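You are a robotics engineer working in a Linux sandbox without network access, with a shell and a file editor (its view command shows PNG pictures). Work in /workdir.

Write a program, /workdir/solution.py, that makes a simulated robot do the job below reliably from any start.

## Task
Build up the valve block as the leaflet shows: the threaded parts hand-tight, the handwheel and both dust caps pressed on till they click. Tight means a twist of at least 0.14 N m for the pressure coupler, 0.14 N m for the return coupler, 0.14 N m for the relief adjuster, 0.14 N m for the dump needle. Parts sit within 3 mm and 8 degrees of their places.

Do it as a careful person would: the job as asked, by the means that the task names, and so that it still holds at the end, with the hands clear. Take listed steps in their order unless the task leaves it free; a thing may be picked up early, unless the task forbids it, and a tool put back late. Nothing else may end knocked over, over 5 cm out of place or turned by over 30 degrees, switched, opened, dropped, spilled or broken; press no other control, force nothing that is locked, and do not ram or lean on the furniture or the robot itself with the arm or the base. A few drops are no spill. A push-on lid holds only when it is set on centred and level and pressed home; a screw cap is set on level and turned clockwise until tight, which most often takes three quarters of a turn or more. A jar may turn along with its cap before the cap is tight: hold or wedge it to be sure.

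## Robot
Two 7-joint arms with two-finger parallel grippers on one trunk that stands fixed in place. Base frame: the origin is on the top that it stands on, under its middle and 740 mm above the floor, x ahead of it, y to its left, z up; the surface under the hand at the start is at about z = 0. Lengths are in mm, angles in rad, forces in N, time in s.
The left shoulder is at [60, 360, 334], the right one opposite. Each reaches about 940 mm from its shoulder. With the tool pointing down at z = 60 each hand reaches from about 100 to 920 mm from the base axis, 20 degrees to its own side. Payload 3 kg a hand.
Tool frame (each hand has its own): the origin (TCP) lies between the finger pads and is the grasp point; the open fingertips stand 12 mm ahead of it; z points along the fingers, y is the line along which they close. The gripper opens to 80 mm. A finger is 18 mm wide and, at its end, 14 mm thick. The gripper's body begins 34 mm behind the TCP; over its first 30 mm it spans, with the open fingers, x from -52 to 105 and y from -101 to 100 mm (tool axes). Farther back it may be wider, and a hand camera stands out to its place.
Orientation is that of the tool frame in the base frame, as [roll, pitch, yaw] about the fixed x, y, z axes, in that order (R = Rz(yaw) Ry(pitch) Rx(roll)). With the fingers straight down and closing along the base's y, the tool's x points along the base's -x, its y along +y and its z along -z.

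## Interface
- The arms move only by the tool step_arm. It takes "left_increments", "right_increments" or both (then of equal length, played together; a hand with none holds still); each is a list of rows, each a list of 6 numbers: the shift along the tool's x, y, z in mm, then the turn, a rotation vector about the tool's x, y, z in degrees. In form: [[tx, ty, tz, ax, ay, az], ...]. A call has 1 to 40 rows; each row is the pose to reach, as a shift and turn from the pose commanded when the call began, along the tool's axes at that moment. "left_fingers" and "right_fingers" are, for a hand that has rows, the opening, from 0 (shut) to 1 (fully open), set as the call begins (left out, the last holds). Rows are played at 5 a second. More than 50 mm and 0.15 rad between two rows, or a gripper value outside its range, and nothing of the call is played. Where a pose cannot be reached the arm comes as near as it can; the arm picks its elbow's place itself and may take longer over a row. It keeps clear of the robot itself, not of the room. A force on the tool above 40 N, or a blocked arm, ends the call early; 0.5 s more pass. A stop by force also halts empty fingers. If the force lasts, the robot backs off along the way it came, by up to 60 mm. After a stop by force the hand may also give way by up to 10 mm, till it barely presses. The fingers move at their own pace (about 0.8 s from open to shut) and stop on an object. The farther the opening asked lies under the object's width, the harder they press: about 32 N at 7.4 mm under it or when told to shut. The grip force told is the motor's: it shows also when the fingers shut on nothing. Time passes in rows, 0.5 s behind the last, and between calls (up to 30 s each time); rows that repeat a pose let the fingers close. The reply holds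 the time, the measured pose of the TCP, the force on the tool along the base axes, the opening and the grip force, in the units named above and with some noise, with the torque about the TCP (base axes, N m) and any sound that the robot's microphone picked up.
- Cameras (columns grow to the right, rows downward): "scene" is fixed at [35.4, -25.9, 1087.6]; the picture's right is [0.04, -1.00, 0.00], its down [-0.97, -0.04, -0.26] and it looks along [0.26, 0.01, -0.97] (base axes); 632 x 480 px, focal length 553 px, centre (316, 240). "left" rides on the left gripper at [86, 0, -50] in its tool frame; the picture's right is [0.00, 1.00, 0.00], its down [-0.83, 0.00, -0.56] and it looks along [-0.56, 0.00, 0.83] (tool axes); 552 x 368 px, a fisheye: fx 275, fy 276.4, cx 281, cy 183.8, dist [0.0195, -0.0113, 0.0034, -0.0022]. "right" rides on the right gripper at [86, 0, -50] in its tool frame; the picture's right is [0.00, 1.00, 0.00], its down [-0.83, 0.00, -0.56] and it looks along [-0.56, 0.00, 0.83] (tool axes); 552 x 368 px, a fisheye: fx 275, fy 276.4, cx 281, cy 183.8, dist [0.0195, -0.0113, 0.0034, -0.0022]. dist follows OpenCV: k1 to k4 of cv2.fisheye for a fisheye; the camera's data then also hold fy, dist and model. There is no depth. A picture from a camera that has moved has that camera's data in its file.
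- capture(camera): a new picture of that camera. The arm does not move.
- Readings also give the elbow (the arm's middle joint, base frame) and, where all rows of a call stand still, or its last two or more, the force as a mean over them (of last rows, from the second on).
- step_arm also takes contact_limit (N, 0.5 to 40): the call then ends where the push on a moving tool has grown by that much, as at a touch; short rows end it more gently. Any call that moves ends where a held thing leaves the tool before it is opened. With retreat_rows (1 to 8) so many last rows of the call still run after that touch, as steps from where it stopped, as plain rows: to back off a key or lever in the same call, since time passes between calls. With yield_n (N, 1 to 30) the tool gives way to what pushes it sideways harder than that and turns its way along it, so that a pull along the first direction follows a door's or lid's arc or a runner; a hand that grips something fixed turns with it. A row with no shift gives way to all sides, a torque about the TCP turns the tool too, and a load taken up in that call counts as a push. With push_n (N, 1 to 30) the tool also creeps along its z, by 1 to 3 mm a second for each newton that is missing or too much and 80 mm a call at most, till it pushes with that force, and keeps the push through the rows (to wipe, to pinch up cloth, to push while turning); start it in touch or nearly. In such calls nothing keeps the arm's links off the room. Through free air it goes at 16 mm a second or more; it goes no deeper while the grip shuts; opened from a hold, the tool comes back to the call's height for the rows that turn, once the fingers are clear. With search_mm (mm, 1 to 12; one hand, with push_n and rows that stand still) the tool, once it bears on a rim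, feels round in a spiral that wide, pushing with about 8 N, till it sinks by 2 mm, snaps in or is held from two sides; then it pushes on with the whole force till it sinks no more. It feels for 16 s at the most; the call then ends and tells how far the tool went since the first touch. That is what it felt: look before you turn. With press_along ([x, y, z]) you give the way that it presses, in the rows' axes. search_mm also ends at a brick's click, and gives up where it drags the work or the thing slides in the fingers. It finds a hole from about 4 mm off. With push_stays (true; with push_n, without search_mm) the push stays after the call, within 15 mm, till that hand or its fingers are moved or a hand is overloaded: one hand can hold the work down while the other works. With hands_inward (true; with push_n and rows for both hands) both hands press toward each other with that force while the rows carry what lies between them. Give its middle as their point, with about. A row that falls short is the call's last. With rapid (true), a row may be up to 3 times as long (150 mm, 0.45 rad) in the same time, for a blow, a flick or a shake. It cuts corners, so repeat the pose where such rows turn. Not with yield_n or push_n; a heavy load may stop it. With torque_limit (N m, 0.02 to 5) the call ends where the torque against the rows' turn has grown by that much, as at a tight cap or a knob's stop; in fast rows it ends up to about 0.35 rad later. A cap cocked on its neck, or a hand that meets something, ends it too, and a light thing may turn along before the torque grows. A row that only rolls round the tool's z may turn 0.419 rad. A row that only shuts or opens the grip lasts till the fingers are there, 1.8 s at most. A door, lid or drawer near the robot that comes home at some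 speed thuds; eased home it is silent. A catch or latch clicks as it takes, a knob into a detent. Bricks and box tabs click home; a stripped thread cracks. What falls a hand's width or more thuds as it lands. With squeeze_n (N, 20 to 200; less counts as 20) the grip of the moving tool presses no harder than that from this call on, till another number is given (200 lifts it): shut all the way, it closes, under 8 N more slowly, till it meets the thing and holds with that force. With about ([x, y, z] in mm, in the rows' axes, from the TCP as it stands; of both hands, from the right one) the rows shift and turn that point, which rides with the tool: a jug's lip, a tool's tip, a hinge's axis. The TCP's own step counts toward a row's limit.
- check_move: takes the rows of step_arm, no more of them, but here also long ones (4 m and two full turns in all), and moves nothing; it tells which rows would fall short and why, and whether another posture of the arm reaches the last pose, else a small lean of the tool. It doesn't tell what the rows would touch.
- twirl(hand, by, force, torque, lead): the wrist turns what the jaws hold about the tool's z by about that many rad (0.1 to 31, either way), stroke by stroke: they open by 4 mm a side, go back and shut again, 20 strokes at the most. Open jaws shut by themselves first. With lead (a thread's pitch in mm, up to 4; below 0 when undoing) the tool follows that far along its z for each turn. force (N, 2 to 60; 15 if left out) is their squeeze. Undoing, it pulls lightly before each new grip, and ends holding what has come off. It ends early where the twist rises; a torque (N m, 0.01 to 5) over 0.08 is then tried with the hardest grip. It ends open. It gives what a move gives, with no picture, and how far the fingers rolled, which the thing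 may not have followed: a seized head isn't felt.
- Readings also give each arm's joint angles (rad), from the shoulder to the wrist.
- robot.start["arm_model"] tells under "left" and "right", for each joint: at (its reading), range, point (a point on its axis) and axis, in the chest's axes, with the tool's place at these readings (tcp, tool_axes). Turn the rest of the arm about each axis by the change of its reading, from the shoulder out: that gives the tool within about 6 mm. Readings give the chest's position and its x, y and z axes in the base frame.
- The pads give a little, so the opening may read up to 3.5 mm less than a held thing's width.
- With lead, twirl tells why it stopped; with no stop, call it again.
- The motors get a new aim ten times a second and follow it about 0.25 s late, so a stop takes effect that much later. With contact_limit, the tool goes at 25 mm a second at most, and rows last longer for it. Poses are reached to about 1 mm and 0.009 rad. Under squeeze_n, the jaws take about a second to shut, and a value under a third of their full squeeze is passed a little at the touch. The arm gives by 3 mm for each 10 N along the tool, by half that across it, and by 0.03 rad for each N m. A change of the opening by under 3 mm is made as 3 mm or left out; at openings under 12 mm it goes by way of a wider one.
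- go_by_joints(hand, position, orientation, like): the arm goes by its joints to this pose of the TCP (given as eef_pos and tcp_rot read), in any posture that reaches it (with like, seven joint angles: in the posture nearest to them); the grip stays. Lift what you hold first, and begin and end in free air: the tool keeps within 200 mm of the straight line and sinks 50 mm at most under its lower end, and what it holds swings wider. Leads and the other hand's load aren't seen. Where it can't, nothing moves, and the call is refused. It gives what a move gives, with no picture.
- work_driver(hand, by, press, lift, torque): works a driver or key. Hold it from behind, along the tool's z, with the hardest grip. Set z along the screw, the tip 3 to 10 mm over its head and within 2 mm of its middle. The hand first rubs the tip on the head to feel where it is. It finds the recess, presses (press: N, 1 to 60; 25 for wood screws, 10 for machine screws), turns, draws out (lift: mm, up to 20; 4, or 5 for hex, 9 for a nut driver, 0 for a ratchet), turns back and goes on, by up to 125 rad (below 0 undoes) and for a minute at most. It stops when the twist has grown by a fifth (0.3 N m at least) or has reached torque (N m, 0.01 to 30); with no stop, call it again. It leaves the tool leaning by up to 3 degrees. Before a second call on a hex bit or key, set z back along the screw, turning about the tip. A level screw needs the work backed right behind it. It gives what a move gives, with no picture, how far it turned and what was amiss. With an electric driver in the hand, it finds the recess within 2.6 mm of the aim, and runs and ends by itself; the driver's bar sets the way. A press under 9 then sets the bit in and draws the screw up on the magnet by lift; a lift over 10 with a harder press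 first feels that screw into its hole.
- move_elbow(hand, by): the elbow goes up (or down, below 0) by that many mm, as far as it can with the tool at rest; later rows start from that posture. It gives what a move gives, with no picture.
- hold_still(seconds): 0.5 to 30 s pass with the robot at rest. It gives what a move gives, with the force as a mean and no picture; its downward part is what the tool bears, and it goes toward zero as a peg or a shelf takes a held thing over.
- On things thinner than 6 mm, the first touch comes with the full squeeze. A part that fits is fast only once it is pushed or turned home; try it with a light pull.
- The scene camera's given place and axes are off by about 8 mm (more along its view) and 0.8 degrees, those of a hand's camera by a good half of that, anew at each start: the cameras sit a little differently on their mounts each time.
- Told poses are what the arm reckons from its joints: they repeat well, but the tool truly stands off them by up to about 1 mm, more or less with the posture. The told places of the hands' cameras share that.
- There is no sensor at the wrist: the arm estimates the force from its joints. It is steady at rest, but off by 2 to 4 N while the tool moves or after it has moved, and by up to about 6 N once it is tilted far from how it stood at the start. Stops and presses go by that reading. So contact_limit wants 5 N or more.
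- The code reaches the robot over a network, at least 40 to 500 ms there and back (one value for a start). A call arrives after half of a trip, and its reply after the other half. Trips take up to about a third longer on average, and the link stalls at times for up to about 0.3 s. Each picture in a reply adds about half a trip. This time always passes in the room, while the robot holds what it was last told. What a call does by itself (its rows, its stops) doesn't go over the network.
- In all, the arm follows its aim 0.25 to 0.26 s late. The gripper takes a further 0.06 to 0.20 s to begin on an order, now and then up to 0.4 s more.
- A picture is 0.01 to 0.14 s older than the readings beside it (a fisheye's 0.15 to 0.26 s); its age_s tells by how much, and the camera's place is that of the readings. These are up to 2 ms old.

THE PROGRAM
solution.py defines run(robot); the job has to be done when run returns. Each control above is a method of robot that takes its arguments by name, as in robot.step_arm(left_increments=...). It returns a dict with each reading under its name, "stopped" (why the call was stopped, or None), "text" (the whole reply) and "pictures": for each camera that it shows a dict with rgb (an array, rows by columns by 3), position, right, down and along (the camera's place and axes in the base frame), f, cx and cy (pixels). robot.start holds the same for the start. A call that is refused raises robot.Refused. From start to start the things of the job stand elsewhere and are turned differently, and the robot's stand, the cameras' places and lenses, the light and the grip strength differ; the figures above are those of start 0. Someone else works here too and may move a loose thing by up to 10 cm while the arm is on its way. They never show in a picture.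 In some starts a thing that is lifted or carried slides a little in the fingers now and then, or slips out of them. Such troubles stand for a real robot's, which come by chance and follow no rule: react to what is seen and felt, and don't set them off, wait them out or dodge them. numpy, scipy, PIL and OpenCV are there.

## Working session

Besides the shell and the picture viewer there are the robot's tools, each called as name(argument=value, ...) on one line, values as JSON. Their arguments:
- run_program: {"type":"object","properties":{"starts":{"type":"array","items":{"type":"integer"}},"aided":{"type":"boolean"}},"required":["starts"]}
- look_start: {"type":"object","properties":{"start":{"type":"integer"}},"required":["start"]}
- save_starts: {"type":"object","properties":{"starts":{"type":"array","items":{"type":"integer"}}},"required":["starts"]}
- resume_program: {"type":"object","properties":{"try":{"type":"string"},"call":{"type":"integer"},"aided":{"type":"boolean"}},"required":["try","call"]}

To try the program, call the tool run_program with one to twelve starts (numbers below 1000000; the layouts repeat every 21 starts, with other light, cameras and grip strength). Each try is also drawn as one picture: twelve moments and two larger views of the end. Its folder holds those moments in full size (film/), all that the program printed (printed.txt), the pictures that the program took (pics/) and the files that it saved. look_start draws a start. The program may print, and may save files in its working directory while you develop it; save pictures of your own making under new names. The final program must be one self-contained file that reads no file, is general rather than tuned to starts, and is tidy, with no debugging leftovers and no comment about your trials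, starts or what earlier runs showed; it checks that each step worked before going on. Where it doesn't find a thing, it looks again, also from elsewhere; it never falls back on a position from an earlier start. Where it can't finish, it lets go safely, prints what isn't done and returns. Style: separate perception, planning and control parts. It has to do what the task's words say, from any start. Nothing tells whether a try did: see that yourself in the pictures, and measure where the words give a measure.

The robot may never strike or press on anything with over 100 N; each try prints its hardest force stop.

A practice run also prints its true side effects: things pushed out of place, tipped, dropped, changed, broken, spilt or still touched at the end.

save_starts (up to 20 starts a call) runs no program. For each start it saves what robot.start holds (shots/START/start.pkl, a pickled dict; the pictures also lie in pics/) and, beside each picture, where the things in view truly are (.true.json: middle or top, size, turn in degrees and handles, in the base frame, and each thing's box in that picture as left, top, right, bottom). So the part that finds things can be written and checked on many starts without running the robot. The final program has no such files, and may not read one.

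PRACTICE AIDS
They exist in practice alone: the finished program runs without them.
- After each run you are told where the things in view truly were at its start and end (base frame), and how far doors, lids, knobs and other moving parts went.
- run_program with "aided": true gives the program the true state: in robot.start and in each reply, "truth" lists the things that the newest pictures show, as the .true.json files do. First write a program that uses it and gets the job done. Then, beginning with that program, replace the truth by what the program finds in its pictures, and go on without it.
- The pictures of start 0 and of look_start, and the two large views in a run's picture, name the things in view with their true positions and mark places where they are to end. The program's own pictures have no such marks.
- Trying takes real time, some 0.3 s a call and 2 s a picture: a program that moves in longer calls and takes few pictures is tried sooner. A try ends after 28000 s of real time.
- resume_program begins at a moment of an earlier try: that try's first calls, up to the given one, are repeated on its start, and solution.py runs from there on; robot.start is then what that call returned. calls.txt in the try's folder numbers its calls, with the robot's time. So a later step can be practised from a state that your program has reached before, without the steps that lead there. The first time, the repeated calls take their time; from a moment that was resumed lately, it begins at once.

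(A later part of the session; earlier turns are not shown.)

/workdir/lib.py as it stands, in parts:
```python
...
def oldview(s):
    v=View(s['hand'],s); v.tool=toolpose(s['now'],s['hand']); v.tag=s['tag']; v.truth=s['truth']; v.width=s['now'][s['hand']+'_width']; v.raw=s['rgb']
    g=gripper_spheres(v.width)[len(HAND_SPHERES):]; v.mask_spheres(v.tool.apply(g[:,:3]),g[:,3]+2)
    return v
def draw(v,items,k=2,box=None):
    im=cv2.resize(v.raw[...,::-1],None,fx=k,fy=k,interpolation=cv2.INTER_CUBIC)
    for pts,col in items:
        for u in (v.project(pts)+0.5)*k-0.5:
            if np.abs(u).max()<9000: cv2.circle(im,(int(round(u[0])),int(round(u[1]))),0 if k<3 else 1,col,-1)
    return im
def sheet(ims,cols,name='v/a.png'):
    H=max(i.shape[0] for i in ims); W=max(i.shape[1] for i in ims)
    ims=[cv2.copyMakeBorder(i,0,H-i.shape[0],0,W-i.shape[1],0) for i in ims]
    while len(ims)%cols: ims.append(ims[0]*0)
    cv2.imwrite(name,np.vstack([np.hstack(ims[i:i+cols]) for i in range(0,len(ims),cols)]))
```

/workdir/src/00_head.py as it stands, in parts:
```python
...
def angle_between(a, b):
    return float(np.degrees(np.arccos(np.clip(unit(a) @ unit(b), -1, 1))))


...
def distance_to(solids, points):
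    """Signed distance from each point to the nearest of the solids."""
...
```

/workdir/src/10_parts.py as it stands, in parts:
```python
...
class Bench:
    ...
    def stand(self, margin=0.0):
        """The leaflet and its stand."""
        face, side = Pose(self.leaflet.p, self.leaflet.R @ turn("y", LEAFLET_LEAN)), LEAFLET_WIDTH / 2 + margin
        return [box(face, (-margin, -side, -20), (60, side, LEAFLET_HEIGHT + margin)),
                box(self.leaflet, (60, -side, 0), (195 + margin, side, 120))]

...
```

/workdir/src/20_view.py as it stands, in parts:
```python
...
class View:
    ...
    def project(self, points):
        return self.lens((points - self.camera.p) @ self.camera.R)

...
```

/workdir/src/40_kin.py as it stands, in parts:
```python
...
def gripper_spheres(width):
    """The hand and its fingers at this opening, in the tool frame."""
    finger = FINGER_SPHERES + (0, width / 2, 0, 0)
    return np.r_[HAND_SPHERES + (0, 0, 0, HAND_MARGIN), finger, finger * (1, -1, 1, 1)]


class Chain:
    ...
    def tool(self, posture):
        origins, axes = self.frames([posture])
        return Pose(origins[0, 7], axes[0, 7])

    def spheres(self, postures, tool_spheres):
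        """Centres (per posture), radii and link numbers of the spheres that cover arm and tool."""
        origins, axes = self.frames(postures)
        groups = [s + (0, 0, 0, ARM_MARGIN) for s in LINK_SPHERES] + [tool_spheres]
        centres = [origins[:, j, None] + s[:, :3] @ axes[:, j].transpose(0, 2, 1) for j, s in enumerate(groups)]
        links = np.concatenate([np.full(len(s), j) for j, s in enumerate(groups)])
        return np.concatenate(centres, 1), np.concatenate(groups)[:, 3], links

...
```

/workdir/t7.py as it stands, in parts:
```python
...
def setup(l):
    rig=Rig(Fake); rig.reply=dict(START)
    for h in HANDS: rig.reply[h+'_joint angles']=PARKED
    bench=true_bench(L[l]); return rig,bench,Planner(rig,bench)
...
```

```bash
cd /workdir && cat src/45_plan.py dev/d1.py dev/d2.py
```

```text
# ======================================================================================
# Planning: viewpoints, grasps and the ways to them
# ======================================================================================

PARKED = np.array([-1.0, -0.3, 0.0, 1.9, 0.0, 1.5, 0.0])
YAWS = np.arange(-180, 180, 15)
WRIST_SPHERE = (0, 0, -200, 66)
RELEASE_GAP = 14.0                           # how much the fingers open to let go
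STROKES = (120, 60)                          # these bring the pads back onto a hexagon's flats


def other(hand):
    return HANDS[1 - HANDS.index(hand)]


def lowest(pose, spheres):
    return (pose.apply(spheres[:, :3])[:, 2] - spheres[:, 3]).min()


def part_spheres(item):
    """Spheres that fill a part."""
    inset = min(item.kind.radius, item.kind.height / 2) * 0.8
    heights = np.linspace(inset, item.kind.height - inset, 2 + item.kind.height // 14)
    return np.c_[item.pose.apply(np.outer(heights, UP)), item.kind.radius_at(heights)]


def way_out(goal, direction, rise):
    """Tool poses from the goal outward, till the tool has risen so far and is over all loose parts."""
    rise = max(rise, LOOSE_HEIGHT + 2 - lowest(goal, np.r_[gripper_spheres(40), [WRIST_SPHERE]]))
    return [goal.shifted(direction * share * rise / direction[2]) for share in (0, 0.12, 0.3, 0.5, 0.75, 1)]


@dataclass
class Reach:
    """A way to a piece of work: by the joints to a posture in free air, then straight to the goal."""
    hand: str
    posture: np.ndarray
    path: list                               # tool poses, from the goal out to free air
    cost: float

    @property
    def goal(self):
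        return self.path[0]

    @property
    def hover(self):
        return self.path[-1]


@dataclass
class Grasp:
    """Tool poses that hold a part in the same way, and differ by a turn about its axis."""
    part: Item
    tools: list
    width: float
    opening: float
    cost: float


@dataclass
class Target:
    """A pose for a held part, and how far the hand is to rise from there."""
    pose: Pose
    rise: float
    cost: float


@dataclass
class Transfer:
    grasp: Grasp
    pick: Reach
    targets: list


def bearing(kind, in_hand):
    """The radius of the band that the pads would meet, and over what length they would bear on it."""
    heights = np.arange(0.5, kind.height)
    x, _, z = in_hand.apply(np.outer(heights, UP)).T
    radii = kind.radius_at(heights)
    beyond = np.max([PAD_X[0] - x, x - PAD_X[1], PAD_Z[0] - z, z - PAD_Z[1]], 0)
    if beyond.min() > 0:
        return 0.0, 0
    radius = radii[beyond < 2.5].max()
    return radius, int(((beyond <= 0) & (radii > radius - 0.9)).sum())


def grasps(item, floor):
    """The ways to take a part that stands or lies on a floor of this height."""
    kind, lying = item.kind, 35 < item.tilt < 145
    axis = item.pose.z if lying else UP
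    styles = []
    if lying:
        for yaw, pitch, height in grid((0, 180), (-25, -15, 0, 15, 30, 45), np.arange(6, kind.height + 5, 4)):
            R = turn("z", np.degrees(np.arctan2(axis[1], axis[0])) + yaw) @ turn("y", pitch) @ DOWN
            styles.append((item.pose.apply(height * UP), R, 0, abs(pitch) / 60 + abs(height - kind.grip) / 30))
    else:
        heights = np.array([0, 4, 8, 11, -5]) + kind.grip
        for pitch, height, aside in grid((0, 15, -15, 25, -25, 35, 45, 55), heights, (0, 3.5, -3.5, 6, -6)):
            point = item.centre + (height - kind.height / 2) * UP
            cost = abs(pitch) / 15 + abs(height - kind.grip) / 5 + abs(aside) / 3
            styles.append((point, turn("y", pitch) @ DOWN, aside, cost))
    found = []
    for point, R, aside, cost in styles:
        tool = Pose(point - aside * R[:, 0], R)
        tool = tool.shifted(max(0, floor + 1.8 - lowest(tool, FINGER_SPHERES)) * UP)
        radius, length = bearing(kind, tool.inverse() @ item.pose)
        if length >= 5:
            middle = Pose(item.centre, np.eye(3))
            tools = [middle @ level(0, 0, 0, yaw) @ middle.inverse() @ tool for yaw in ([0] if lying else YAWS)]
            found += [Grasp(item, tools, 2 * radius, 2.3 * radius + gap, cost + max(0, 12 - length) / 3 + extra)
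                      for gap, extra in ((16, 0), (7, 2.5))]
    return found


class Planner:
    """Works out where the arms are to go; it moves nothing."""

    def __init__(self, rig, bench):
        self.rig, self.bench = rig, bench

    def space(self, hand, opening, without=None, other_posture=PARKED):
        centres, radii, _ = self.rig.chains[other(hand)].spheres([other_posture], gripper_spheres(80))
        solids = self.rig.mast + [solid.grown(OWN_BODY_MARGIN) for solid in self.rig.feet]
        return Space(self.rig.chains[hand], gripper_spheres(opening), solids + self.bench.obstacles(without),
                     (centres[0], radii))

    def airspace(self, hand, opening=80, held=None, other_posture=PARKED):
        """The space for long moves, which keeps over loose parts whether they are known or not."""
        space = self.space(hand, opening, None, other_posture)
        space.solids.append(box(level(0, 0), (-500, -1500, -10), (1500, 1500, LOOSE_HEIGHT - 16)))
        if held:
            space.tool_spheres = np.r_[space.tool_spheres, part_spheres(held)]
        return space

    def effort(self, hand, postures):
        """What it costs to go to these postures and to work in them."""
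        chain, moved = self.rig.chains[hand], np.abs(self.rig.posture(other(hand)) - PARKED).max() > 0.3
        return (0.2 * np.linalg.norm(postures - self.rig.posture(hand), axis=1) + 0.3 * moved
                + 5 * np.clip(0.35 - chain.room(postures), 0, 1) + 3 * np.clip(np.abs(postures[:, 4]) - 1.5, 0, 0.6))

    def reach(self, hand, space, paths, costs=0.0, seeds=6):
        """The best of these paths, which have equally many tool poses, that the arm can follow."""
        if not paths:
            return None
        chain = space.chain
        p, R = np.array([[pose.p for pose in path] for path in paths]), np.array([[pose.R for pose in path] for path in paths])
        gaps = space.tool_gaps(p.reshape(-1, 3), R.reshape(-1, 3, 3)).reshape(len(paths), p.shape[1], -1).min(1)
        cost = costs + 0.15 * (np.clip(1 - gaps / 9, 0, 1) ** 2).sum(1) + np.abs(p[:, 0, 1] - chain.shoulder[1]) / 900
        clear = np.flatnonzero(gaps.min(1) > 0)
        clear = clear[np.argsort(cost[clear])][:30]
        if not len(clear):
            return None
        seeds = max(seeds, 24 // len(clear))
        which = np.repeat(clear, seeds)
        postures, cost = chain.seeds(p[which, 0]), cost[which]
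        postures[::seeds] = self.rig.posture(hand)
        strain = np.zeros(len(which))
        for index in range(p.shape[1]):
            before = postures
            postures, good = chain.solve(p[which, index], R[which, index], before, *((8, 0.0) if index else ()))
            good &= (chain.room(postures) > 0.06) & ((np.abs(postures - before).max(1) < 0.5) | (index == 0))
            which, postures, cost, strain = which[good], postures[good], cost[good], strain[good]
            gap = space.clearance(postures, tool=False) if len(which) else strain
            strain = np.maximum(strain, 0.06 * np.clip(20 - gap, 0, 20) + self.effort(hand, postures))
            which, postures, cost, strain = which[gap > 0], postures[gap > 0], cost[gap > 0], strain[gap > 0]
            if not len(which):
                return None
        best = np.argmin(cost + strain)
        return Reach(hand, postures[best], paths[which[best]], (cost + strain)[best])

    def viewpoints(self, points, distance, times, most, hands=HANDS):
        """Poses from which each point is seen so many times, from differing sides and about so far."""
        options = [option for hand in hands for option in self._camera_places(hand, points, distance, 90 + 8 * most)]
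        if not options:
            return []
        cameras = [option.goal @ CAMERA for option in options]
        eyes = np.array([camera.p for camera in cameras])[:, None]
        local = np.array([camera.inverse().apply(points) for camera in cameras])
        across, downward = (np.degrees(np.arctan2(local[..., axis], local[..., 2])) for axis in (0, 1))
        quality = np.clip(3.2 - 2 * np.linalg.norm(local, axis=-1) / distance, 0, 1)
        quality *= (np.abs(across) < 46) & (np.abs(downward - 5) < 26)
        quality *= in_sight(self.rig.outline() + (self.bench.obstacles() if self.bench.leaflet else []), eyes, points)
        directions, costs = unit(points - eyes), np.array([option.cost for option in options])
        wanting, chosen = np.full(len(points), float(times)), []
        while len(chosen) < most:
            gains = np.minimum(quality, wanting).sum(1)
            best = np.argmax(gains / (3 + costs))
            if gains[best] < 0.05 * len(points) / most:
                break
            chosen.append(options[best])
            wanting = np.maximum(wanting - quality[best], 0)
            novelty = np.minimum(np.linalg.norm(directions - directions[best], axis=-1) / 0.7, 1)
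            quality = quality * np.where(quality[best] > 0, novelty, 1)
            costs = costs + [0.5 * (option.hand != options[best].hand) * (len(chosen) == 1) for option in options]
        return self._tour(chosen)

    def _camera_places(self, hand, points, distance, count):
        targets = points[RANDOM.integers(len(points), size=count)]
        azimuth, elevation = RANDOM.uniform(-180, 180, count), RANDOM.uniform(40, 88, count)
        R = turn("z", azimuth + RANDOM.normal(0, 12, count)) @ turn("y", np.clip(elevation - 62, -12, 25)) @ DOWN
        p = targets - distance * (turn("z", azimuth) @ turn("y", elevation))[:, :, 0] - R @ CAMERA.p
        p[:, 2] = np.maximum(p[:, 2], LOOSE_HEIGHT + 20)
        space, which = self.airspace(hand), np.tile(np.arange(count), 2)
        seeds = space.chain.seeds(p[which])
        seeds[:, 4] = np.clip(seeds[:, 4], -0.5, 0.5)
        postures, good = space.chain.solve(p[which], R[which], seeds)
        good &= (space.chain.room(postures) > 0.12) & (space.clearance(postures) > 14) & (np.abs(postures[:, 4]) < 1.8)
        costs = self.effort(hand, postures) + np.abs(p[which, 1] - space.chain.shoulder[1]) / 400
        return [Reach(hand, postures[i], [Pose(p[which[i]], R[which[i]])], costs[i]) for i in np.flatnonzero(good)]

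    def _tour(self, reaches):
        """The reaches hand by hand, each time the nearest next."""
        tour = []
        for hand in sorted(HANDS, key=lambda hand: -np.abs(self.rig.posture(hand) - PARKED).max()):
            left, posture = [reach for reach in reaches if reach.hand == hand], self.rig.posture(hand)
            while left:
                tour.append(left.pop(int(np.argmin([np.linalg.norm(reach.posture - posture) for reach in left]))))
                posture = tour[-1].posture
        return tour

    def picking(self, hand, item, grasp):
        """The best way for this hand to one of the grasp's tool poses, and out again with the part."""
        space, paths, costs = self.space(hand, grasp.opening, item), [], []
        gaps = space.tool_gaps(np.array([tool.p for tool in grasp.tools]), np.array([tool.R for tool in grasp.tools]))
        if gaps.min(1).max() <= 0:
            return None
        spheres = part_spheres(item)
        rise = LOOSE_HEIGHT + 2 - lowest(level(0, 0), spheres)
        for tool in (tool for tool, gap in zip(grasp.tools, gaps.min(1)) if gap > 0):
            ways = [UP] if tool.z[2] < -0.99 else [-tool.z, UP]
            paths += [way_out(tool, way, rise) for way in ways]
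            costs += [0.3 * index for index in range(len(ways))]
        shifts = np.array([[pose.p - path[0].p for pose in path[2:]] for path in paths])
        free = (distance_to(space.solids, shifts[:, :, None] + spheres[:, :3]) > spheres[:, 3] - 1).all((1, 2))
        return self.reach(hand, space, [path for path, ok in zip(paths, free) if ok], np.array(costs)[free])

    def placing(self, hand, held, width, targets):
        """The best way to bring a held part to one of the targets, turned to any yaw."""
        away = held.pose.R.T @ UP
        in_hand = held.pose @ level(0, 0, 0, np.degrees(np.arctan2(away[1] * (abs(away[0]) > 0.2), away[0])))
        paths, costs = [], []
        for target in targets:
            first = way_out(target.pose @ in_hand.inverse(), UP, target.rise)
            middle = Pose(Item(held.kind, target.pose).centre, np.eye(3))
            for yaw in YAWS:
                spin = middle @ level(0, 0, 0, yaw) @ middle.inverse()
                paths.append([spin @ tool for tool in first])
                costs.append(target.cost + (spin @ target.pose).z[0] + np.hypot(*target.pose.z[:2]))
        return self.reach(hand, self.space(hand, width + RELEASE_GAP), paths, np.array(costs))

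    def seat_targets(self, step):
        """Where a part may be let go at its port. One that drops in may be let go higher at need."""
        rise = max(self.bench.mouth(step) + 18 - step.entry, step.kind.height - step.kind.grip + 30)
        lifts = (0, 4, 8, 13) if step.fastening == "none" else (0,)
        return [Target(self.bench.seat(step, step.entry + lift), rise - lift, lift / 5) for lift in lifts]

    def free_targets(self, kind, tilt, avoid):
        """Roomy places to set a part down and take it anew, away from a place that did not serve."""
        spots = grid(range(300, 541, 30), range(-600, 601, 30), (0,))
        room = distance_to(self.rig.outline() + self.bench.obstacles(), spots + 10 * UP)
        far = np.linalg.norm(spots - self.bench.places[BLOCK].p, axis=1)
        cost = np.clip(110 - room, 0, None) / 20 + far / 300 + 9 * (np.linalg.norm(spots - avoid, axis=1) < 50)
        chosen = []
        for _ in range(3):
            chosen.append(Target(kind.resting(spots[cost.argmin()] + UP, 0, tilt), LOOSE_HEIGHT, cost.min()))
            cost = cost + 9 * (np.linalg.norm(spots - spots[cost.argmin()], axis=1) < 120)
        return chosen

    def board_targets(self, kind, tilt):
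        """Places near the boards' edges, where the hand can come in lower than on the bench."""
        return [Target(kind.resting(self.bench.places[board].apply((x, y, board.size[2] + 1)), 0, tilt), LOOSE_HEIGHT, 2)
                for board in (POPPET_BOARD, COUPLER_BOARD)
                for x, y in ((0, board.size[1] - 16), (0, 16 - board.size[1]))]

    def transfer(self, item, targets):
        """The best pick of a part from which the same hand can set it at one of the targets, or None."""
        best, best_cost, floor = None, np.inf, self.bench.floor(item.centre[None])[0]
        ends = [item, item.reversed()] if item.kind.reversible and item.tilt > 35 else [item]
        hands = sorted(HANDS, key=lambda hand: abs(self.rig.chains[hand].shoulder[1] - item.centre[1]))
        for grasp in sorted((grasp for end in ends for grasp in grasps(end, floor)), key=lambda grasp: grasp.cost):
            if grasp.cost + 3 > best_cost:
                break
            for hand in hands:
                pick = self.picking(hand, item, grasp)
                if pick and grasp.cost + pick.cost < best_cost:
                    held = Item(item.kind, pick.goal.inverse() @ grasp.part.pose)
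                    place = self.placing(hand, held, grasp.width, targets)
                    if place and grasp.cost + pick.cost + place.cost < best_cost:
                        best, best_cost = Transfer(grasp, pick, targets), grasp.cost + pick.cost + place.cost
        return best

    def restaging(self, item):
        """A transfer that brings a part nearer to standing upright where both hands can get at it."""
        kind, lying = item.kind, 90 + item.kind.lean
        if item.tilt < 35:
            return self.transfer(item, self.free_targets(kind, 0, item.centre))
        if item.tilt > 145:
            return self.transfer(item, self.free_targets(kind, lying, item.centre) + self.board_targets(kind, lying))
        return self.transfer(item, self.free_targets(kind, lying, item.centre))

    def turning(self, step, item):
        """A way to a threaded part in its port with room for a stroke, which ends at the path's start."""
        opening = 2 * step.kind.radius_at(step.kind.grip - 8) * 1.16 + 10
        options = []
        for stroke in STROKES:
            tool, rise = self.bench.seat(step, step.home + step.kind.grip), step.kind.height - step.kind.grip + 40
            paths = [[tool @ Pose(0 * UP, turn("z", yaw - back) @ DOWN) for back in np.arange(stroke, 0, -10)]
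                     + way_out(tool @ Pose(0 * UP, turn("z", yaw) @ DOWN), UP, rise) for yaw in range(-180, 180, 10)]
            options = [self.reach(hand, self.space(hand, opening, item), paths) for hand in HANDS]
            if any(options):
                return min(filter(None, options), key=lambda reach: reach.cost), stroke, opening
        raise Trouble(f"no room to turn the {step}")


import pickle,time,os
np.set_printoptions(precision=2,suppress=True,linewidth=200)
BYNAME={k.name:k for k in KINDS}
def true_bench(T):
    lf=[x for x in T if x['name']=='leaflet'][0]
    b=[x for x in T if 'board' in x['name']][0]; bc=np.array(b['centre'][:2])+[0,235 if 'coup' in b['name'] else -235]
    B=Bench({BLOCK:level(*bc),POPPET_BOARD:level(bc[0],bc[1]+235),COUPLER_BOARD:level(bc[0],bc[1]-235)},level(*lf['centre'][:2],0,lf['yaw']+90)@level(-96,0))
    for x in T:
        if x['name'] in BYNAME and not any(np.linalg.norm(y.centre[:2]-x['centre'][:2])<5 for y in B.loose): B.loose.append(true_item(x))
    return B
def true_item(x,flip=0):
    k=BYNAME[x['name']]; R=turn('z',x['yaw']+90+flip)@turn('y',x['tilt']) if x['tilt'] else np.eye(3)
    return Item(k,Pose(np.array(x['centre'])-R[:,2]*k.height/2,R))
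def layout_of(robot):
    L=pickle.load(open('/workdir/layouts.pkl','rb')); t0=[t for t in robot.start['truth'] if t['name']=='leaflet' or 1][0]
    return [T for T in L.values() if any(x['name']==t0['name'] and np.abs(np.subtract(x['centre'],t0['centre'])).max()<2 for x in T)][0]
def run(robot):
    shots=[]
    try: job(robot,shots)
    finally: pickle.dump(shots,open('shots.pkl','wb')); pickle.dump(LOG,open('moves.pkl','wb'))
LOG=[]
def job(robot,shots):
    rig=Rig(robot); bench=Bench(); plan=Planner(rig,bench); true=true_bench(layout_of(robot))
    o=rig.order
    def order(c,**k):
        if c=='go_by_joints': LOG.append([k['hand'],rig.posture(k['hand']),np.array(k['like']),rig.posture(other(k['hand'])),None])
        try: s=o(c,**k)
        except Trouble as e:
            if c!='go_by_joints': print('  !!',c,e)
            raise
        if c=='go_by_joints': LOG[-1][4]=rig.posture(k['hand'])
        if s or 'out of reach' in rig.reply['text']: print('  stop',c,s,rig.reply['text'][:150])
        return s
    rig.order=order
    def snap(h,tag):
        rig.order('hold_still',seconds=0.5); r=robot.capture(camera=h); pic=dict(r['pictures'][h])
        pic.update(tag=tag,hand=h,truth=r.get('truth'),now={k:v for k,v in rig.reply.items() if k not in('truth','pictures','text')}); shots.append(pic); return pic
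    def park(h):
        if np.abs(rig.posture(h)-PARKED).max()>0.3: rig.travel(h,plan.airspace(h,80,None,rig.posture(other(h))),PARKED)
    def go(r): park(other(r.hand)); rig.travel(r.hand,plan.airspace(r.hand),r.posture)
    def watch(tag,points,*a,**k):
        t=time.process_time(); V=plan.viewpoints(points,*a,**k); t=time.process_time()-t; out=[]
        for r in V:
            try: go(r); out.append(snap(r.hand,tag))
            except Trouble as e: print('  lost view',e)
        if len(out)<2: print(rig.reply['clock'],tag,len(V),''.join(r.hand[0] for r in V),round(t,1),round(time.process_time()))
        return out
    for h in HANDS:
        T=rig.pose(h)
        if T.p[2]<350: rig.glide(h,T.shifted((350-T.p[2])*UP),25)
    park('left'); park('right')
    watch('overview',grid(range(150,701,50),range(-500,501,50),(40,)),520,2,4)
    bench.places=true.places; bench.leaflet=true.leaflet
    holes=np.vstack([pose.apply([(x,y,f.size[2]+1) for x,y,_ in f.holes]) for f,pose in bench.places.items()])
    for h in HANDS: watch('calib',holes,180,3,7,[h])
    cells=grid(range(0,621,40),range(-720,721,40),(0,)); cells[:,2]=bench.floor(cells)+12
    cells=cells[distance_to(rig.outline()+bench.stand(),cells)>10]
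    watch('survey',cells,270,2,20)
    bench.loose=true.loose
    for n,item in enumerate(sorted(bench.loose,key=lambda i:-i.centre[1])):
        tag=f'{n} {item.kind.name}'
        P=item.centre+grid((-30,0,30),(-30,0,30),(0,)); P[:,2]=bench.floor(P)+15; P=np.r_[P,[item.centre+UP*(item.kind.height/2+1 if item.tilt<20 else item.kind.radius+1)]*3]
        pics=watch('close '+tag,P,160,2,2)
        now=[t for p in pics for t in p['truth'] if t['name']==item.kind.name]
        if not any(np.linalg.norm(item.centre-t['centre'])<3 for t in now): print('moved?',tag,item.centre,[t['centre'] for t in now]); continue
        t=time.process_time(); best=None
        for g in sorted(grasps(item,bench.floor(item.centre[None])[0]),key=lambda g:g.cost):
            o2=[r for r in (plan.picking(h,item,g) for h in HANDS) if r]
            if o2: best=min(o2,key=lambda r:r.cost); break
        if not best: print('no pick',tag,item.centre); continue
        try:
            go(best); way=best.hover.p-best.goal.p; top=item.centre[2]+(item.kind.height/2 if item.tilt<20 else item.kind.radius)
            s=min(1,(top+10-lowest(best.goal,FINGER_SPHERES))/way[2]); T=best.goal.shifted(s*way)
            rig.glide(best.hand,T,opening=g.opening); pic=snap(best.hand,'low '+tag); e=rig.pose(best.hand).p-T.p
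            moved=not any(np.linalg.norm(item.centre-t['centre'])<3 for t in pic['truth'] if t['name']==item.kind.name)
            if moved: print(rig.reply['clock'],tag,item.centre,best.hand,'pitch',round(angle_between(best.goal.z,-UP)),'cost',round(g.cost,1),round(best.cost,1),'err',e,'MOVED' if moved else '')
            rig.glide(best.hand,best.hover,opening=80)
        except Trouble as e: print('trouble',tag,e)
    print('cpu',time.process_time())
```

```bash
cd /workdir && for s in 25 29 32 35 36 40 41; do echo "== $s"; grep -n "stop\|blocked" runs/015_start$s/printed.txt | cut -c1-260 | head -4; done; ls runs/015_start29 runs/015_start29/film; head -5 runs/015_start29/calls.txt | cut -c1-300; cat t10.py; cat lib.py
```

```text
== 25
1:  stop go_by_joints stopped (right hand): the force on the tool passed its limit at 40 N (the readings are from after the stop); the commanded pose is now the measured one clock: 158.7
6:  stop go_by_joints stopped (right hand): the arm was blocked (hand on something outside); the commanded pose is now the measured one clock: 159.8
11:  stop go_by_joints stopped (right hand): the arm was blocked (hand on something outside); the commanded pose is now the measured one clock: 161.0
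16:  stop go_by_joints stopped (right hand): the arm was blocked (hand on something outside); the commanded pose is now the measured one clock: 162.1
== 29
2:  stop go_by_joints stopped (right hand): the force on the tool passed its limit at 40 N (the readings are from after the stop); the commanded pose is now the measured one clock: 146.2
7:  stop go_by_joints stopped (right hand): the force on the tool passed its limit at 48 N (the readings are from after the stop); the commanded pose is now the measured one clock: 147.6
12:  stop go_by_joints stopped (right hand): the force on the tool passed its limit at 42 N (the readings are from after the stop); the commanded pose is now the measured one clock: 149.0
17:  stop go_by_joints stopped (right hand): the force on the tool passed its limit at 40 N (the readings are from after the stop); the commanded pose is now the measured one clock: 150.2
== 32
2:  stop go_by_joints stopped (right hand): the force on the tool passed its limit at 40 N (the readings are from after the stop); the commanded pose is now the measured one clock: 116.1
7:  stop go_by_joints stopped (right hand): the force on the tool passed its limit at 42 N (the readings are from after the stop); the commanded pose is now the measured one clock: 117.2
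12:  stop go_by_joints stopped (right hand): the force on the tool passed its limit at 40 N (the readings are from after the stop); the commanded pose is now the measured one clock: 118.2
17:  stop go_by_joints stopped (right hand): the force on the tool passed its limit at 42 N (the readings are from after the stop); the commanded pose is now the measured one clock: 119.2
== 35
1:  stop go_by_joints stopped (right hand): the arm was blocked (hand on something outside); the commanded pose is now the measured one clock: 161.4
6:  stop go_by_joints stopped (right hand): the arm was blocked (hand on something outside); the commanded pose is now the measured one clock: 162.2
11:  stop go_by_joints stopped (right hand): the arm was blocked; the commanded pose is now the measured one clock: 163.3
16:  stop go_by_joints stopped (right hand): the arm was blocked (hand on something outside); the commanded pose is now the measured one clock: 164.3
== 36
2:  stop go_by_joints stopped (right hand): the arm was blocked (hand on something outside); the commanded pose is now the measured one clock: 126.2
7:  stop go_by_joints stopped (right hand): the arm was blocked; the commanded pose is now the measured one clock: 137.2
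12:  stop go_by_joints stopped (right hand): the arm was blocked (hand on something outside); the commanded pose is now the measured one clock: 138.1
17:  stop go_by_joints stopped (right hand): the arm was blocked; the commanded pose is now the measured one clock: 139.1
== 40
2:  stop go_by_joints stopped (right hand): the force on the tool passed its limit at 40 N (the readings are from after the stop); the commanded pose is now the measured one clock: 218.9
7:  stop go_by_joints stopped (right hand): the force on the tool passed its limit at 40 N (the readings are from after the stop); the commanded pose is now the measured one clock: 220.1
12:  stop go_by_joints stopped (right hand): the force on the tool passed its limit at 40 N (the readings are from after the stop); the commanded pose is now the measured one clock: 221.2
17:  stop go_by_joints stopped (right hand): the force on the tool passed its limit at 62 N (the readings are from after the stop); the commanded pose is now the measured one clock: 222.4
== 41
1:  stop go_by_joints stopped (right hand): the force on the tool passed its limit at 47 N (the readings are from after the stop); the commanded pose is now the measured one clock: 128.2
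6:  stop go_by_joints stopped (right hand): the force on the tool passed its limit at 40 N (the readings are from after the stop); the commanded pose is now the measured one clock: 129.3
runs/015_start29:
calls.txt
film
film.png
moves.pkl
pics
printed.txt
shots.pkl
solution.py

runs/015_start29/film:
00_0s.png
01_27s.png
02_64s.png
03_86s.png
04_109s.png
05_142s.png
06_202s.png
07_254s.png
08_317s.png
09_394s.png
10_547s.png
11_609s.png
1 1.4 s step_arm
2 2.9 s step_arm
3 5.3 s go_by_joints
4 9.0 s go_by_joints
5 12.5 s go_by_joints
from t7 import *
import re
rig,bench,plan=setup(1)
def report(h,q):
    C=rig.chains[h]; c,r,l=C.spheres([q],gripper_spheres(80)); c=c[0]; out=[]; vals=[]
    oc,orr,ol=rig.chains[other(h)].spheres([PARKED],gripper_spheres(80))
    for name,S in (('post',rig.mast[3:]),('ofoot',foot_solids(rig.chains[other(h)].shoulder)),('foot',foot_solids(C.shoulder))):
        g=distance_to(S,c)-r; g[l<2]=999; k=g.argmin(); out.append(f'{name} {g[k]:.0f} L{l[k]} {c[k].round()}'); vals.append(g[k])
    D=np.linalg.norm(c[:,None]-oc[0],axis=-1)-r[:,None]-orr; a,b=np.unravel_index(D.argmin(),D.shape); out.append(f'other {D.min():.0f} L{l[a]}-{ol[b]}'); vals.append(D.min())
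    return vals,h+' '+' | '.join(out)+f' tcp{C.tool(q).p.round()}'
if __name__=='__main__':
  acc=[]
  for d in sys.argv[1:]:
    seen=set()
    for line in open(d+'/printed.txt'):
        if '!!' in line and 'refused' in line:
            a,b=[np.array(x.split(),float) for x in re.findall(r'\[([^\]]*)\]',line)[-2:]]
            if tuple(b) in seen: continue
            seen.add(tuple(b)); print('refused',report('right' if 'right' in line else 'left',b)[1])
    S=pickle.load(open(d+'/shots.pkl','rb'))
    acc+=[report(s['hand'],s['now'][s['hand']+'_joint angles']) for s in S if not s['tag'].startswith('low')]
  for k in (1,3):
    for m,t in sorted(acc,key=lambda a:a[0][k])[:5]: print('ok',k,t)
import pickle,time,sys,glob,json,os
for f in sorted(glob.glob('/workdir/src/[0-4]*.py')): exec(compile(open(f).read(),f,'exec'))
np.set_printoptions(precision=2,suppress=True,linewidth=200)
L=pickle.load(open('/workdir/layouts.pkl','rb'))
START=pickle.load(open('/workdir/shots/0/start.pkl','rb'))
def block_of(layout):
    b=[x for x in L[layout%21] if 'board' in x['name']][0]; return np.array(b['centre'][:2])+[0,235 if 'coup' in b['name'] else -235]
def toolpose(now,h): return Pose(np.array(now[h+'_eef_pos'],float),Rotation.from_euler('xyz',now[h+'_tcp_rot']).as_matrix())
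def oldview(s):
    v=View(s['hand'],s); v.tool=toolpose(s['now'],s['hand']); v.tag=s['tag']; v.truth=s['truth']; v.width=s['now'][s['hand']+'_width']; v.raw=s['rgb']
    g=gripper_spheres(v.width)[len(HAND_SPHERES):]; v.mask_spheres(v.tool.apply(g[:,:3]),g[:,3]+2)
    return v
def draw(v,items,k=2,box=None):
    im=cv2.resize(v.raw[...,::-1],None,fx=k,fy=k,interpolation=cv2.INTER_CUBIC)
    for pts,col in items:
        for u in (v.project(pts)+0.5)*k-0.5:
            if np.abs(u).max()<9000: cv2.circle(im,(int(round(u[0])),int(round(u[1]))),0 if k<3 else 1,col,-1)
    return im
def sheet(ims,cols,name='v/a.png'):
    H=max(i.shape[0] for i in ims); W=max(i.shape[1] for i in ims)
    ims=[cv2.copyMakeBorder(i,0,H-i.shape[0],0,W-i.shape[1],0) for i in ims]
    while len(ims)%cols: ims.append(ims[0]*0)
    cv2.imwrite(name,np.vstack([np.hstack(ims[i:i+cols]) for i in range(0,len(ims),cols)]))
```

```bash
cd /workdir && cat t7.py | head -30; cat > t11.py <<'E'
from t7 import *
for st in (25,29,32,35,36,40,41):
    rig,bench,plan=setup(st%21)
    M=pickle.load(open(f'runs/015_start{st}/moves.pkl','rb'))
    n=0
    for h,a,b,o,r in M:
        if r is not None and np.linalg.norm(rig.chains[h].tool(b).p-rig.chains[h].tool(r).p)>10:
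            C=rig.chains[h]; T=C.tool(r)
            # deviation from the straight joint line
            t=np.clip((r-a)@(b-a)/((b-a)@(b-a)),0,1)
            print(st,h,'from',C.tool(a).p.round(),'to',C.tool(b).p.round(),'stopped at',T.p.round(),'z',T.z,'x',T.R[:,0],'t %.2f dev %.2f'%(t,np.abs(a+t*(b-a)-r).max()), 'leaflet',bench.leaflet.p.round(),np.degrees(np.arctan2(*bench.leaflet.R[1::-1,0])).round())
            c,rr,l=C.spheres([r],gripper_spheres(80)); g=distance_to(bench.stand(),c[0])-rr; print('    leaflet gap',g.min().round(),l[g.argmin()],c[0][g.argmin()].round())
            n+=1
            if n>=1: break
E
OMP_NUM_THREADS=1 python t11.py
```

```text
from lib import *
exec(open('src/50_rig.py').read()); exec(open('dev/d1.py').read())
class Fake:
    start=START
def setup(l):
    rig=Rig(Fake); rig.reply=dict(START)
    for h in HANDS: rig.reply[h+'_joint angles']=PARKED
    bench=true_bench(L[l]); return rig,bench,Planner(rig,bench)
def chain(plan,step,item,always=False):
    bench=plan.bench; out=[]; t=time.time(); loud=always
    for k in range(4):
        r=plan.transfer(item,plan.seat_targets(step)); final=r is not None
        r=r or plan.restaging(item)
        if r is None: out.append('NONE'); loud=True; break
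        pick,g=r.pick,r.grasp; held=Item(item.kind,pick.goal.inverse()@g.part.pose); pl=plan.placing(pick.hand,held,g.width,r.targets)
        if pl is None: out.append('flaky'); loud=True; continue
        out.append(f"[{pick.hand} {angle_between(pick.goal.z,-UP):.0f}>{angle_between(pl.goal.z,-UP):.0f} c{g.cost:.1f} {pick.cost:.1f} {pl.cost:.1f} tcp{held.pose.inverse().p.round()} len{bearing(item.kind,held.pose)[1]} to{(pl.goal@held.pose).p.round()}]")
        loud|=g.cost>1.9 or pick.cost>4 or pl.cost>4 or not final or item.tilt>5
        if final: break
        bench.loose.remove(item); item=Item(item.kind,pl.goal@held.pose); item.pose.p[2]-=1; bench.loose.append(item)
    bench.loose.remove(item); t=time.time()-t
    return (' '.join(out)+f' {t:.1f}s') if loud or t>4 else None
if __name__=='__main__':
  for l in map(int,sys.argv[1:]):
    rig,bench,plan=setup(l)
    for step in STEPS:
        item=[i for i in bench.loose if i.kind is step.kind][0]
        if item.tilt:
            f=Item(item.kind,Pose(item.centre,np.eye(3))@level(0,0,0,180)@Pose(-item.centre,np.eye(3))@item.pose); bench.loose.remove(item); bench.loose.append(f)
            print(l,step,item.centre,'flipped',chain(plan,step,f)); bench.loose.append(item)
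25 right from [688.  34. 340.] to [ 784. -325.  484.] stopped at [ 778. -195.  433.] z [ 0.2   0.29 -0.94] x [ 0.2  -0.95 -0.25] t 0.66 dev 0.02 leaflet [ 489. -148.    0.] 6.0
    leaflet gap 173.0 7 [ 732. -204.  411.]
29 right from [ 407. -756.  181.] to [ 658. -573.  194.] stopped at [ 598. -611.  158.] z [-0.22  0.04 -0.98] x [ 0.96 -0.19 -0.22] t 0.72 dev 0.02 leaflet [456.  39.   0.] -1.0
    leaflet gap 320.0 4 [ 562. -534.  381.]
32 right from [ 405. -757.  182.] to [ 658. -574.  194.] stopped at [ 599. -609.  159.] z [-0.22  0.04 -0.98] x [ 0.96 -0.18 -0.22] t 0.73 dev 0.01 leaflet [469.  69.   0.] 1.0
    leaflet gap 355.0 4 [ 562. -534.  383.]
35 right from [373. 274. 202.] to [ 691. -364.  405.] stopped at [ 697. -226.  371.] z [-0.27  0.14 -0.95] x [-0.96 -0.09  0.26] t 0.83 dev 0.03 leaflet [ 485. -229.    0.] 14.0
    leaflet gap 104.0 7 [ 692. -275.  357.]
36 right from [ 671. -367.  322.] to [750. -91. 437.] stopped at [ 680. -344.  336.] z [ 0.03  0.31 -0.95] x [-0.74  0.65  0.19] t 0.09 dev 0.05 leaflet [ 492. -125.    0.] -12.0
    leaflet gap 72.0 7 [ 643. -373.  317.]
40 right from [ 313. -755.  528.] to [ 689. -133.  462.] stopped at [ 656. -454.  486.] z [ 0.23 -0.33 -0.92] x [-0.64 -0.76  0.11] t 0.62 dev 0.12 leaflet [ 511. -177.    0.] 9.0
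    leaflet gap 206.0 7 [ 624. -424.  459.]
41 right from [ 590. -119.  330.] to [ 532. -686.  200.] stopped at [ 630. -465.  252.] z [ 0.11 -0.05 -0.99] x [ 0.89 -0.44  0.12] t 0.59 dev 0.01 leaflet [470.  11.   0.] -6.0
    leaflet gap 163.0 7 [ 662. -386.  302.]
```

```bash
cd /workdir && python - <<'E'
import cv2,glob,numpy as np
ims=[cv2.imread(f) for f in ['runs/015_start29/film/05_142s.png','runs/015_start29/film/06_202s.png']]
print([i.shape for i in ims]); 
print(cv2.imread('runs/015_start29/film.png').shape)
cv2.imwrite('v/a.png',np.hstack(ims))
E
```

```text
[(400, 640, 3), (400, 640, 3)]
(1000, 1280, 3)
```

View /workdir/runs/015_start29/film.png

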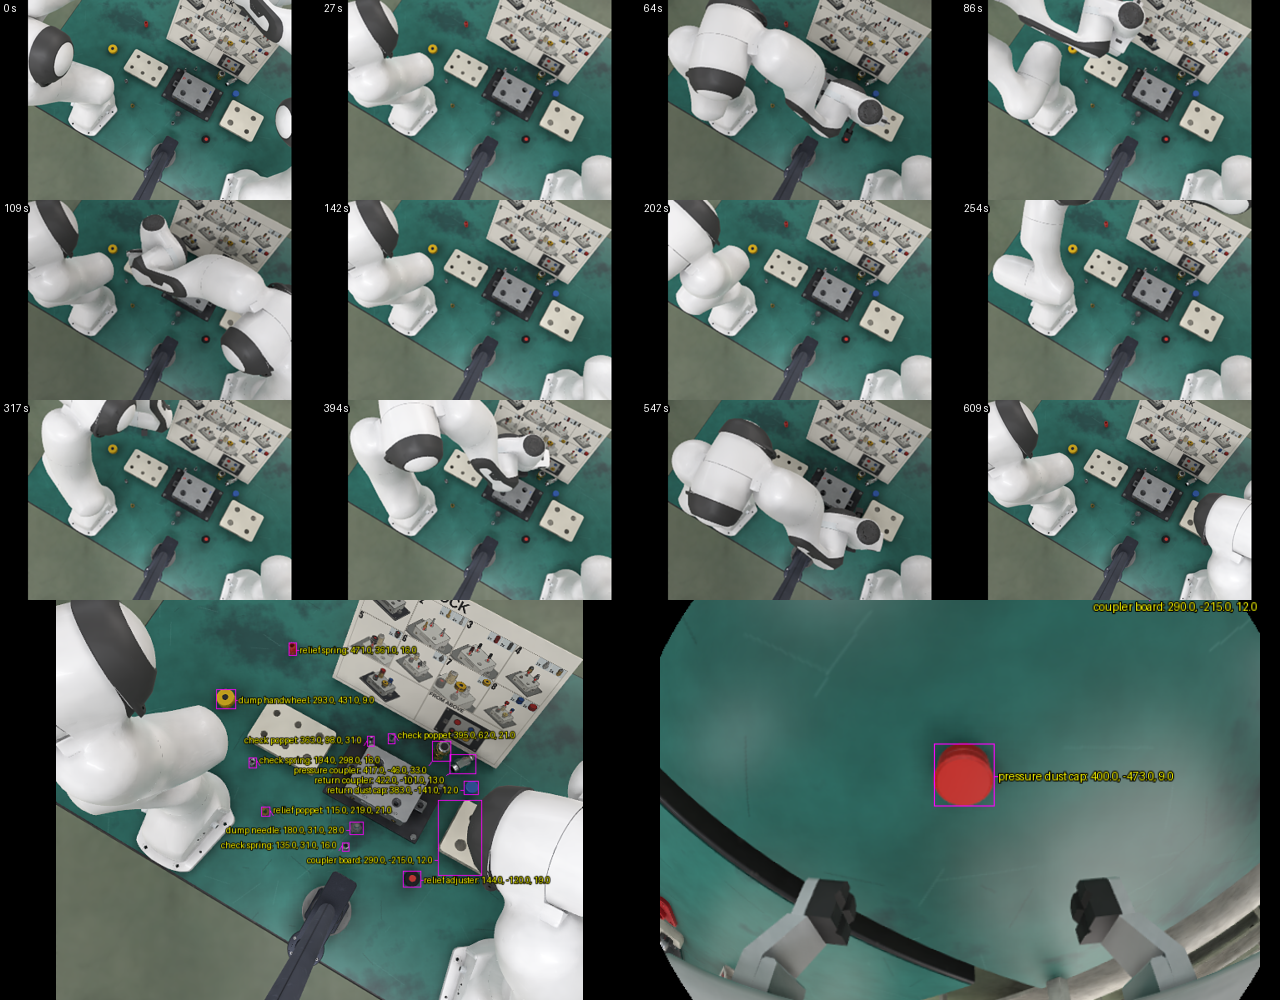

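```bash
cd /workdir && cat src/20_view.py | head -70; cat > t12.py <<'E'
from lib import *
ims=[]
for st,P in ((29,(640,-600,150)),(35,(720,-230,370)),(41,(660,-460,250)),(25,(780,-200,430))):
    S=pickle.load(open(f'runs/015_start{st}/shots.pkl','rb')); sc=[]
    for s in S:
        d=np.array(P)-s['position']; sc.append(angle_between(d,s['along'])+ (60 if np.linalg.norm(d)<200 else 0))
    for i in np.argsort(sc)[:2]:
        v=oldview(S[i]); im=draw(v,[],1); u=v.project(np.array([P],float))[0]; cv2.circle(im,(int(u[0]),int(u[1])),6,(255,0,255),2); ims.append(im); print(st,i,round(sc[i]),S[i]['tag'],np.round(S[i]['position']),np.round(S[i]['along'],2))
sheet(ims,2)
E
OMP_NUM_THREADS=1 python t12.py
```

```text
# ======================================================================================
# Perception: pictures, and fitting outlines to their edges
# ======================================================================================

def sample(image, pixels):
    """The image's values at these places, which may lie between pixels; zero outside."""
    flat = np.ascontiguousarray(pixels, np.float32).reshape(1, -1, 2)
    pieces = [cv2.remap(image, flat[:, i:i + 30000], None, cv2.INTER_LINEAR)[0] for i in range(0, flat.shape[1], 30000)]
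    return np.concatenate(pieces or [image[0, :0]]).reshape(pixels.shape[:-1] + image.shape[2:])


class View:
    """A picture with the camera that took it."""

    def __init__(self, name, picture):
        self.name = name
        axes = np.array([picture["right"], picture["down"], picture["along"]], float).T
        self.told = self.camera = Pose(np.array(picture["position"], float), nearest_rotation(axes))
        self.focal = np.array([picture["f"], picture.get("fy", picture["f"])])
        self.centre = np.array([picture["cx"], picture["cy"]])
        self.fisheye = list(picture["dist"])[::-1] + [1] if picture.get("model") == "fisheye" else None
        self.rgb = cv2.GaussianBlur(np.asarray(picture["rgb"], np.float32), (0, 0), 0.8)
        self.slopes = [cv2.Sobel(self.rgb, -1, dx, 1 - dx, scale=1 / 8) for dx in (1, 0)]
        self.grain = max(float(np.median(np.linalg.norm(self.slopes[0][::3, ::3], axis=-1))), 0.8)
        self.open = cv2.erode((self.rgb.max(-1) > 2).astype(np.float32), np.ones((5, 5)), borderValue=0)

    def lens(self, points):
        """Pixels of points that are given in the camera's own frame."""
        if self.fisheye is None:
            return points[..., :2] / np.maximum(points[..., 2:], 1e-3) * self.focal + self.centre
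        aside = np.maximum(np.hypot(points[..., 0], points[..., 1]), 1e-9)
        angle = np.arctan2(aside, points[..., 2])
        bent = angle * np.polyval(self.fisheye, np.minimum(angle, 1.3) ** 2)
        return points[..., :2] * (bent / aside)[..., None] * self.focal + self.centre

    def project(self, points):
        return self.lens((points - self.camera.p) @ self.camera.R)

    def rays(self, pixels):
        flat = (pixels - self.centre) / self.focal
        if self.fisheye is None:
            return unit(np.concatenate([flat, np.ones_like(flat[..., :1])], -1)) @ self.camera.R.T
        angle = bent = np.maximum(np.linalg.norm(flat, axis=-1, keepdims=True), 1e-9)
        for _ in range(3):
            angle = bent / np.polyval(self.fisheye, np.minimum(angle, 1.3) ** 2)
        return np.concatenate([flat * np.sin(angle) / bent, np.cos(angle)], -1) @ self.camera.R.T

    def mask_spheres(self, centres, radii):
        """Leave out what these spheres hide."""
        distances = np.linalg.norm(centres - self.camera.p, axis=1)
        for pixel, distance, radius in zip(self.project(centres), distances, radii):
            if distance > radius and np.abs(pixel).max() < 5000:
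                size = 1.08 * self.focal[0] * np.arcsin(radius / distance)
                cv2.circle(self.open, tuple(int(v) for v in pixel), int(size) + 2, 0, -1)

    def sees(self, points, solids=()):
        """Which points lie in the open part of the picture with none of the solids before them."""
        return in_sight(solids, self.camera.p, points) & (sample(self.open, self.project(points)) > 0.9)

    def edge_across(self, pixels, normals):
        """Strength, in units of the grain, of the edges that run across these normals."""
        dx, dy = (sample(slope, pixels) for slope in self.slopes)
        across = np.linalg.norm(dx * normals[..., :1] + dy * normals[..., 1:], axis=-1)
        along = np.linalg.norm(dy * normals[..., :1] - dx * normals[..., 1:], axis=-1)
        return np.maximum(across - along, 0) / self.grain

    def edges_near(self, pixels, normals, reach):
        """For each pixel the offset along its normal to the best edge, and a weight for it."""
29 1 39 overview [ 563. -420.  557.] [-0.05  0.23 -0.97]
29 27 44 survey [126. 748. 194.] [ 0.44 -0.58 -0.69]
35 3 45 overview [ 564. -420.  557.] [-0.06  0.23 -0.97]
35 2 55 overview [296. -76. 558.] [ 0.22 -0.03 -0.98]
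41 1 30 overview [ 564. -420.  556.] [-0.06  0.24 -0.97]
41 0 50 overview [297. -77. 558.] [ 0.21 -0.03 -0.98]
25 32 55 survey [125. 828. 194.] [ 0.44 -0.57 -0.69]
25 3 61 overview [ 564. -420.  557.] [-0.06  0.24 -0.97]
```

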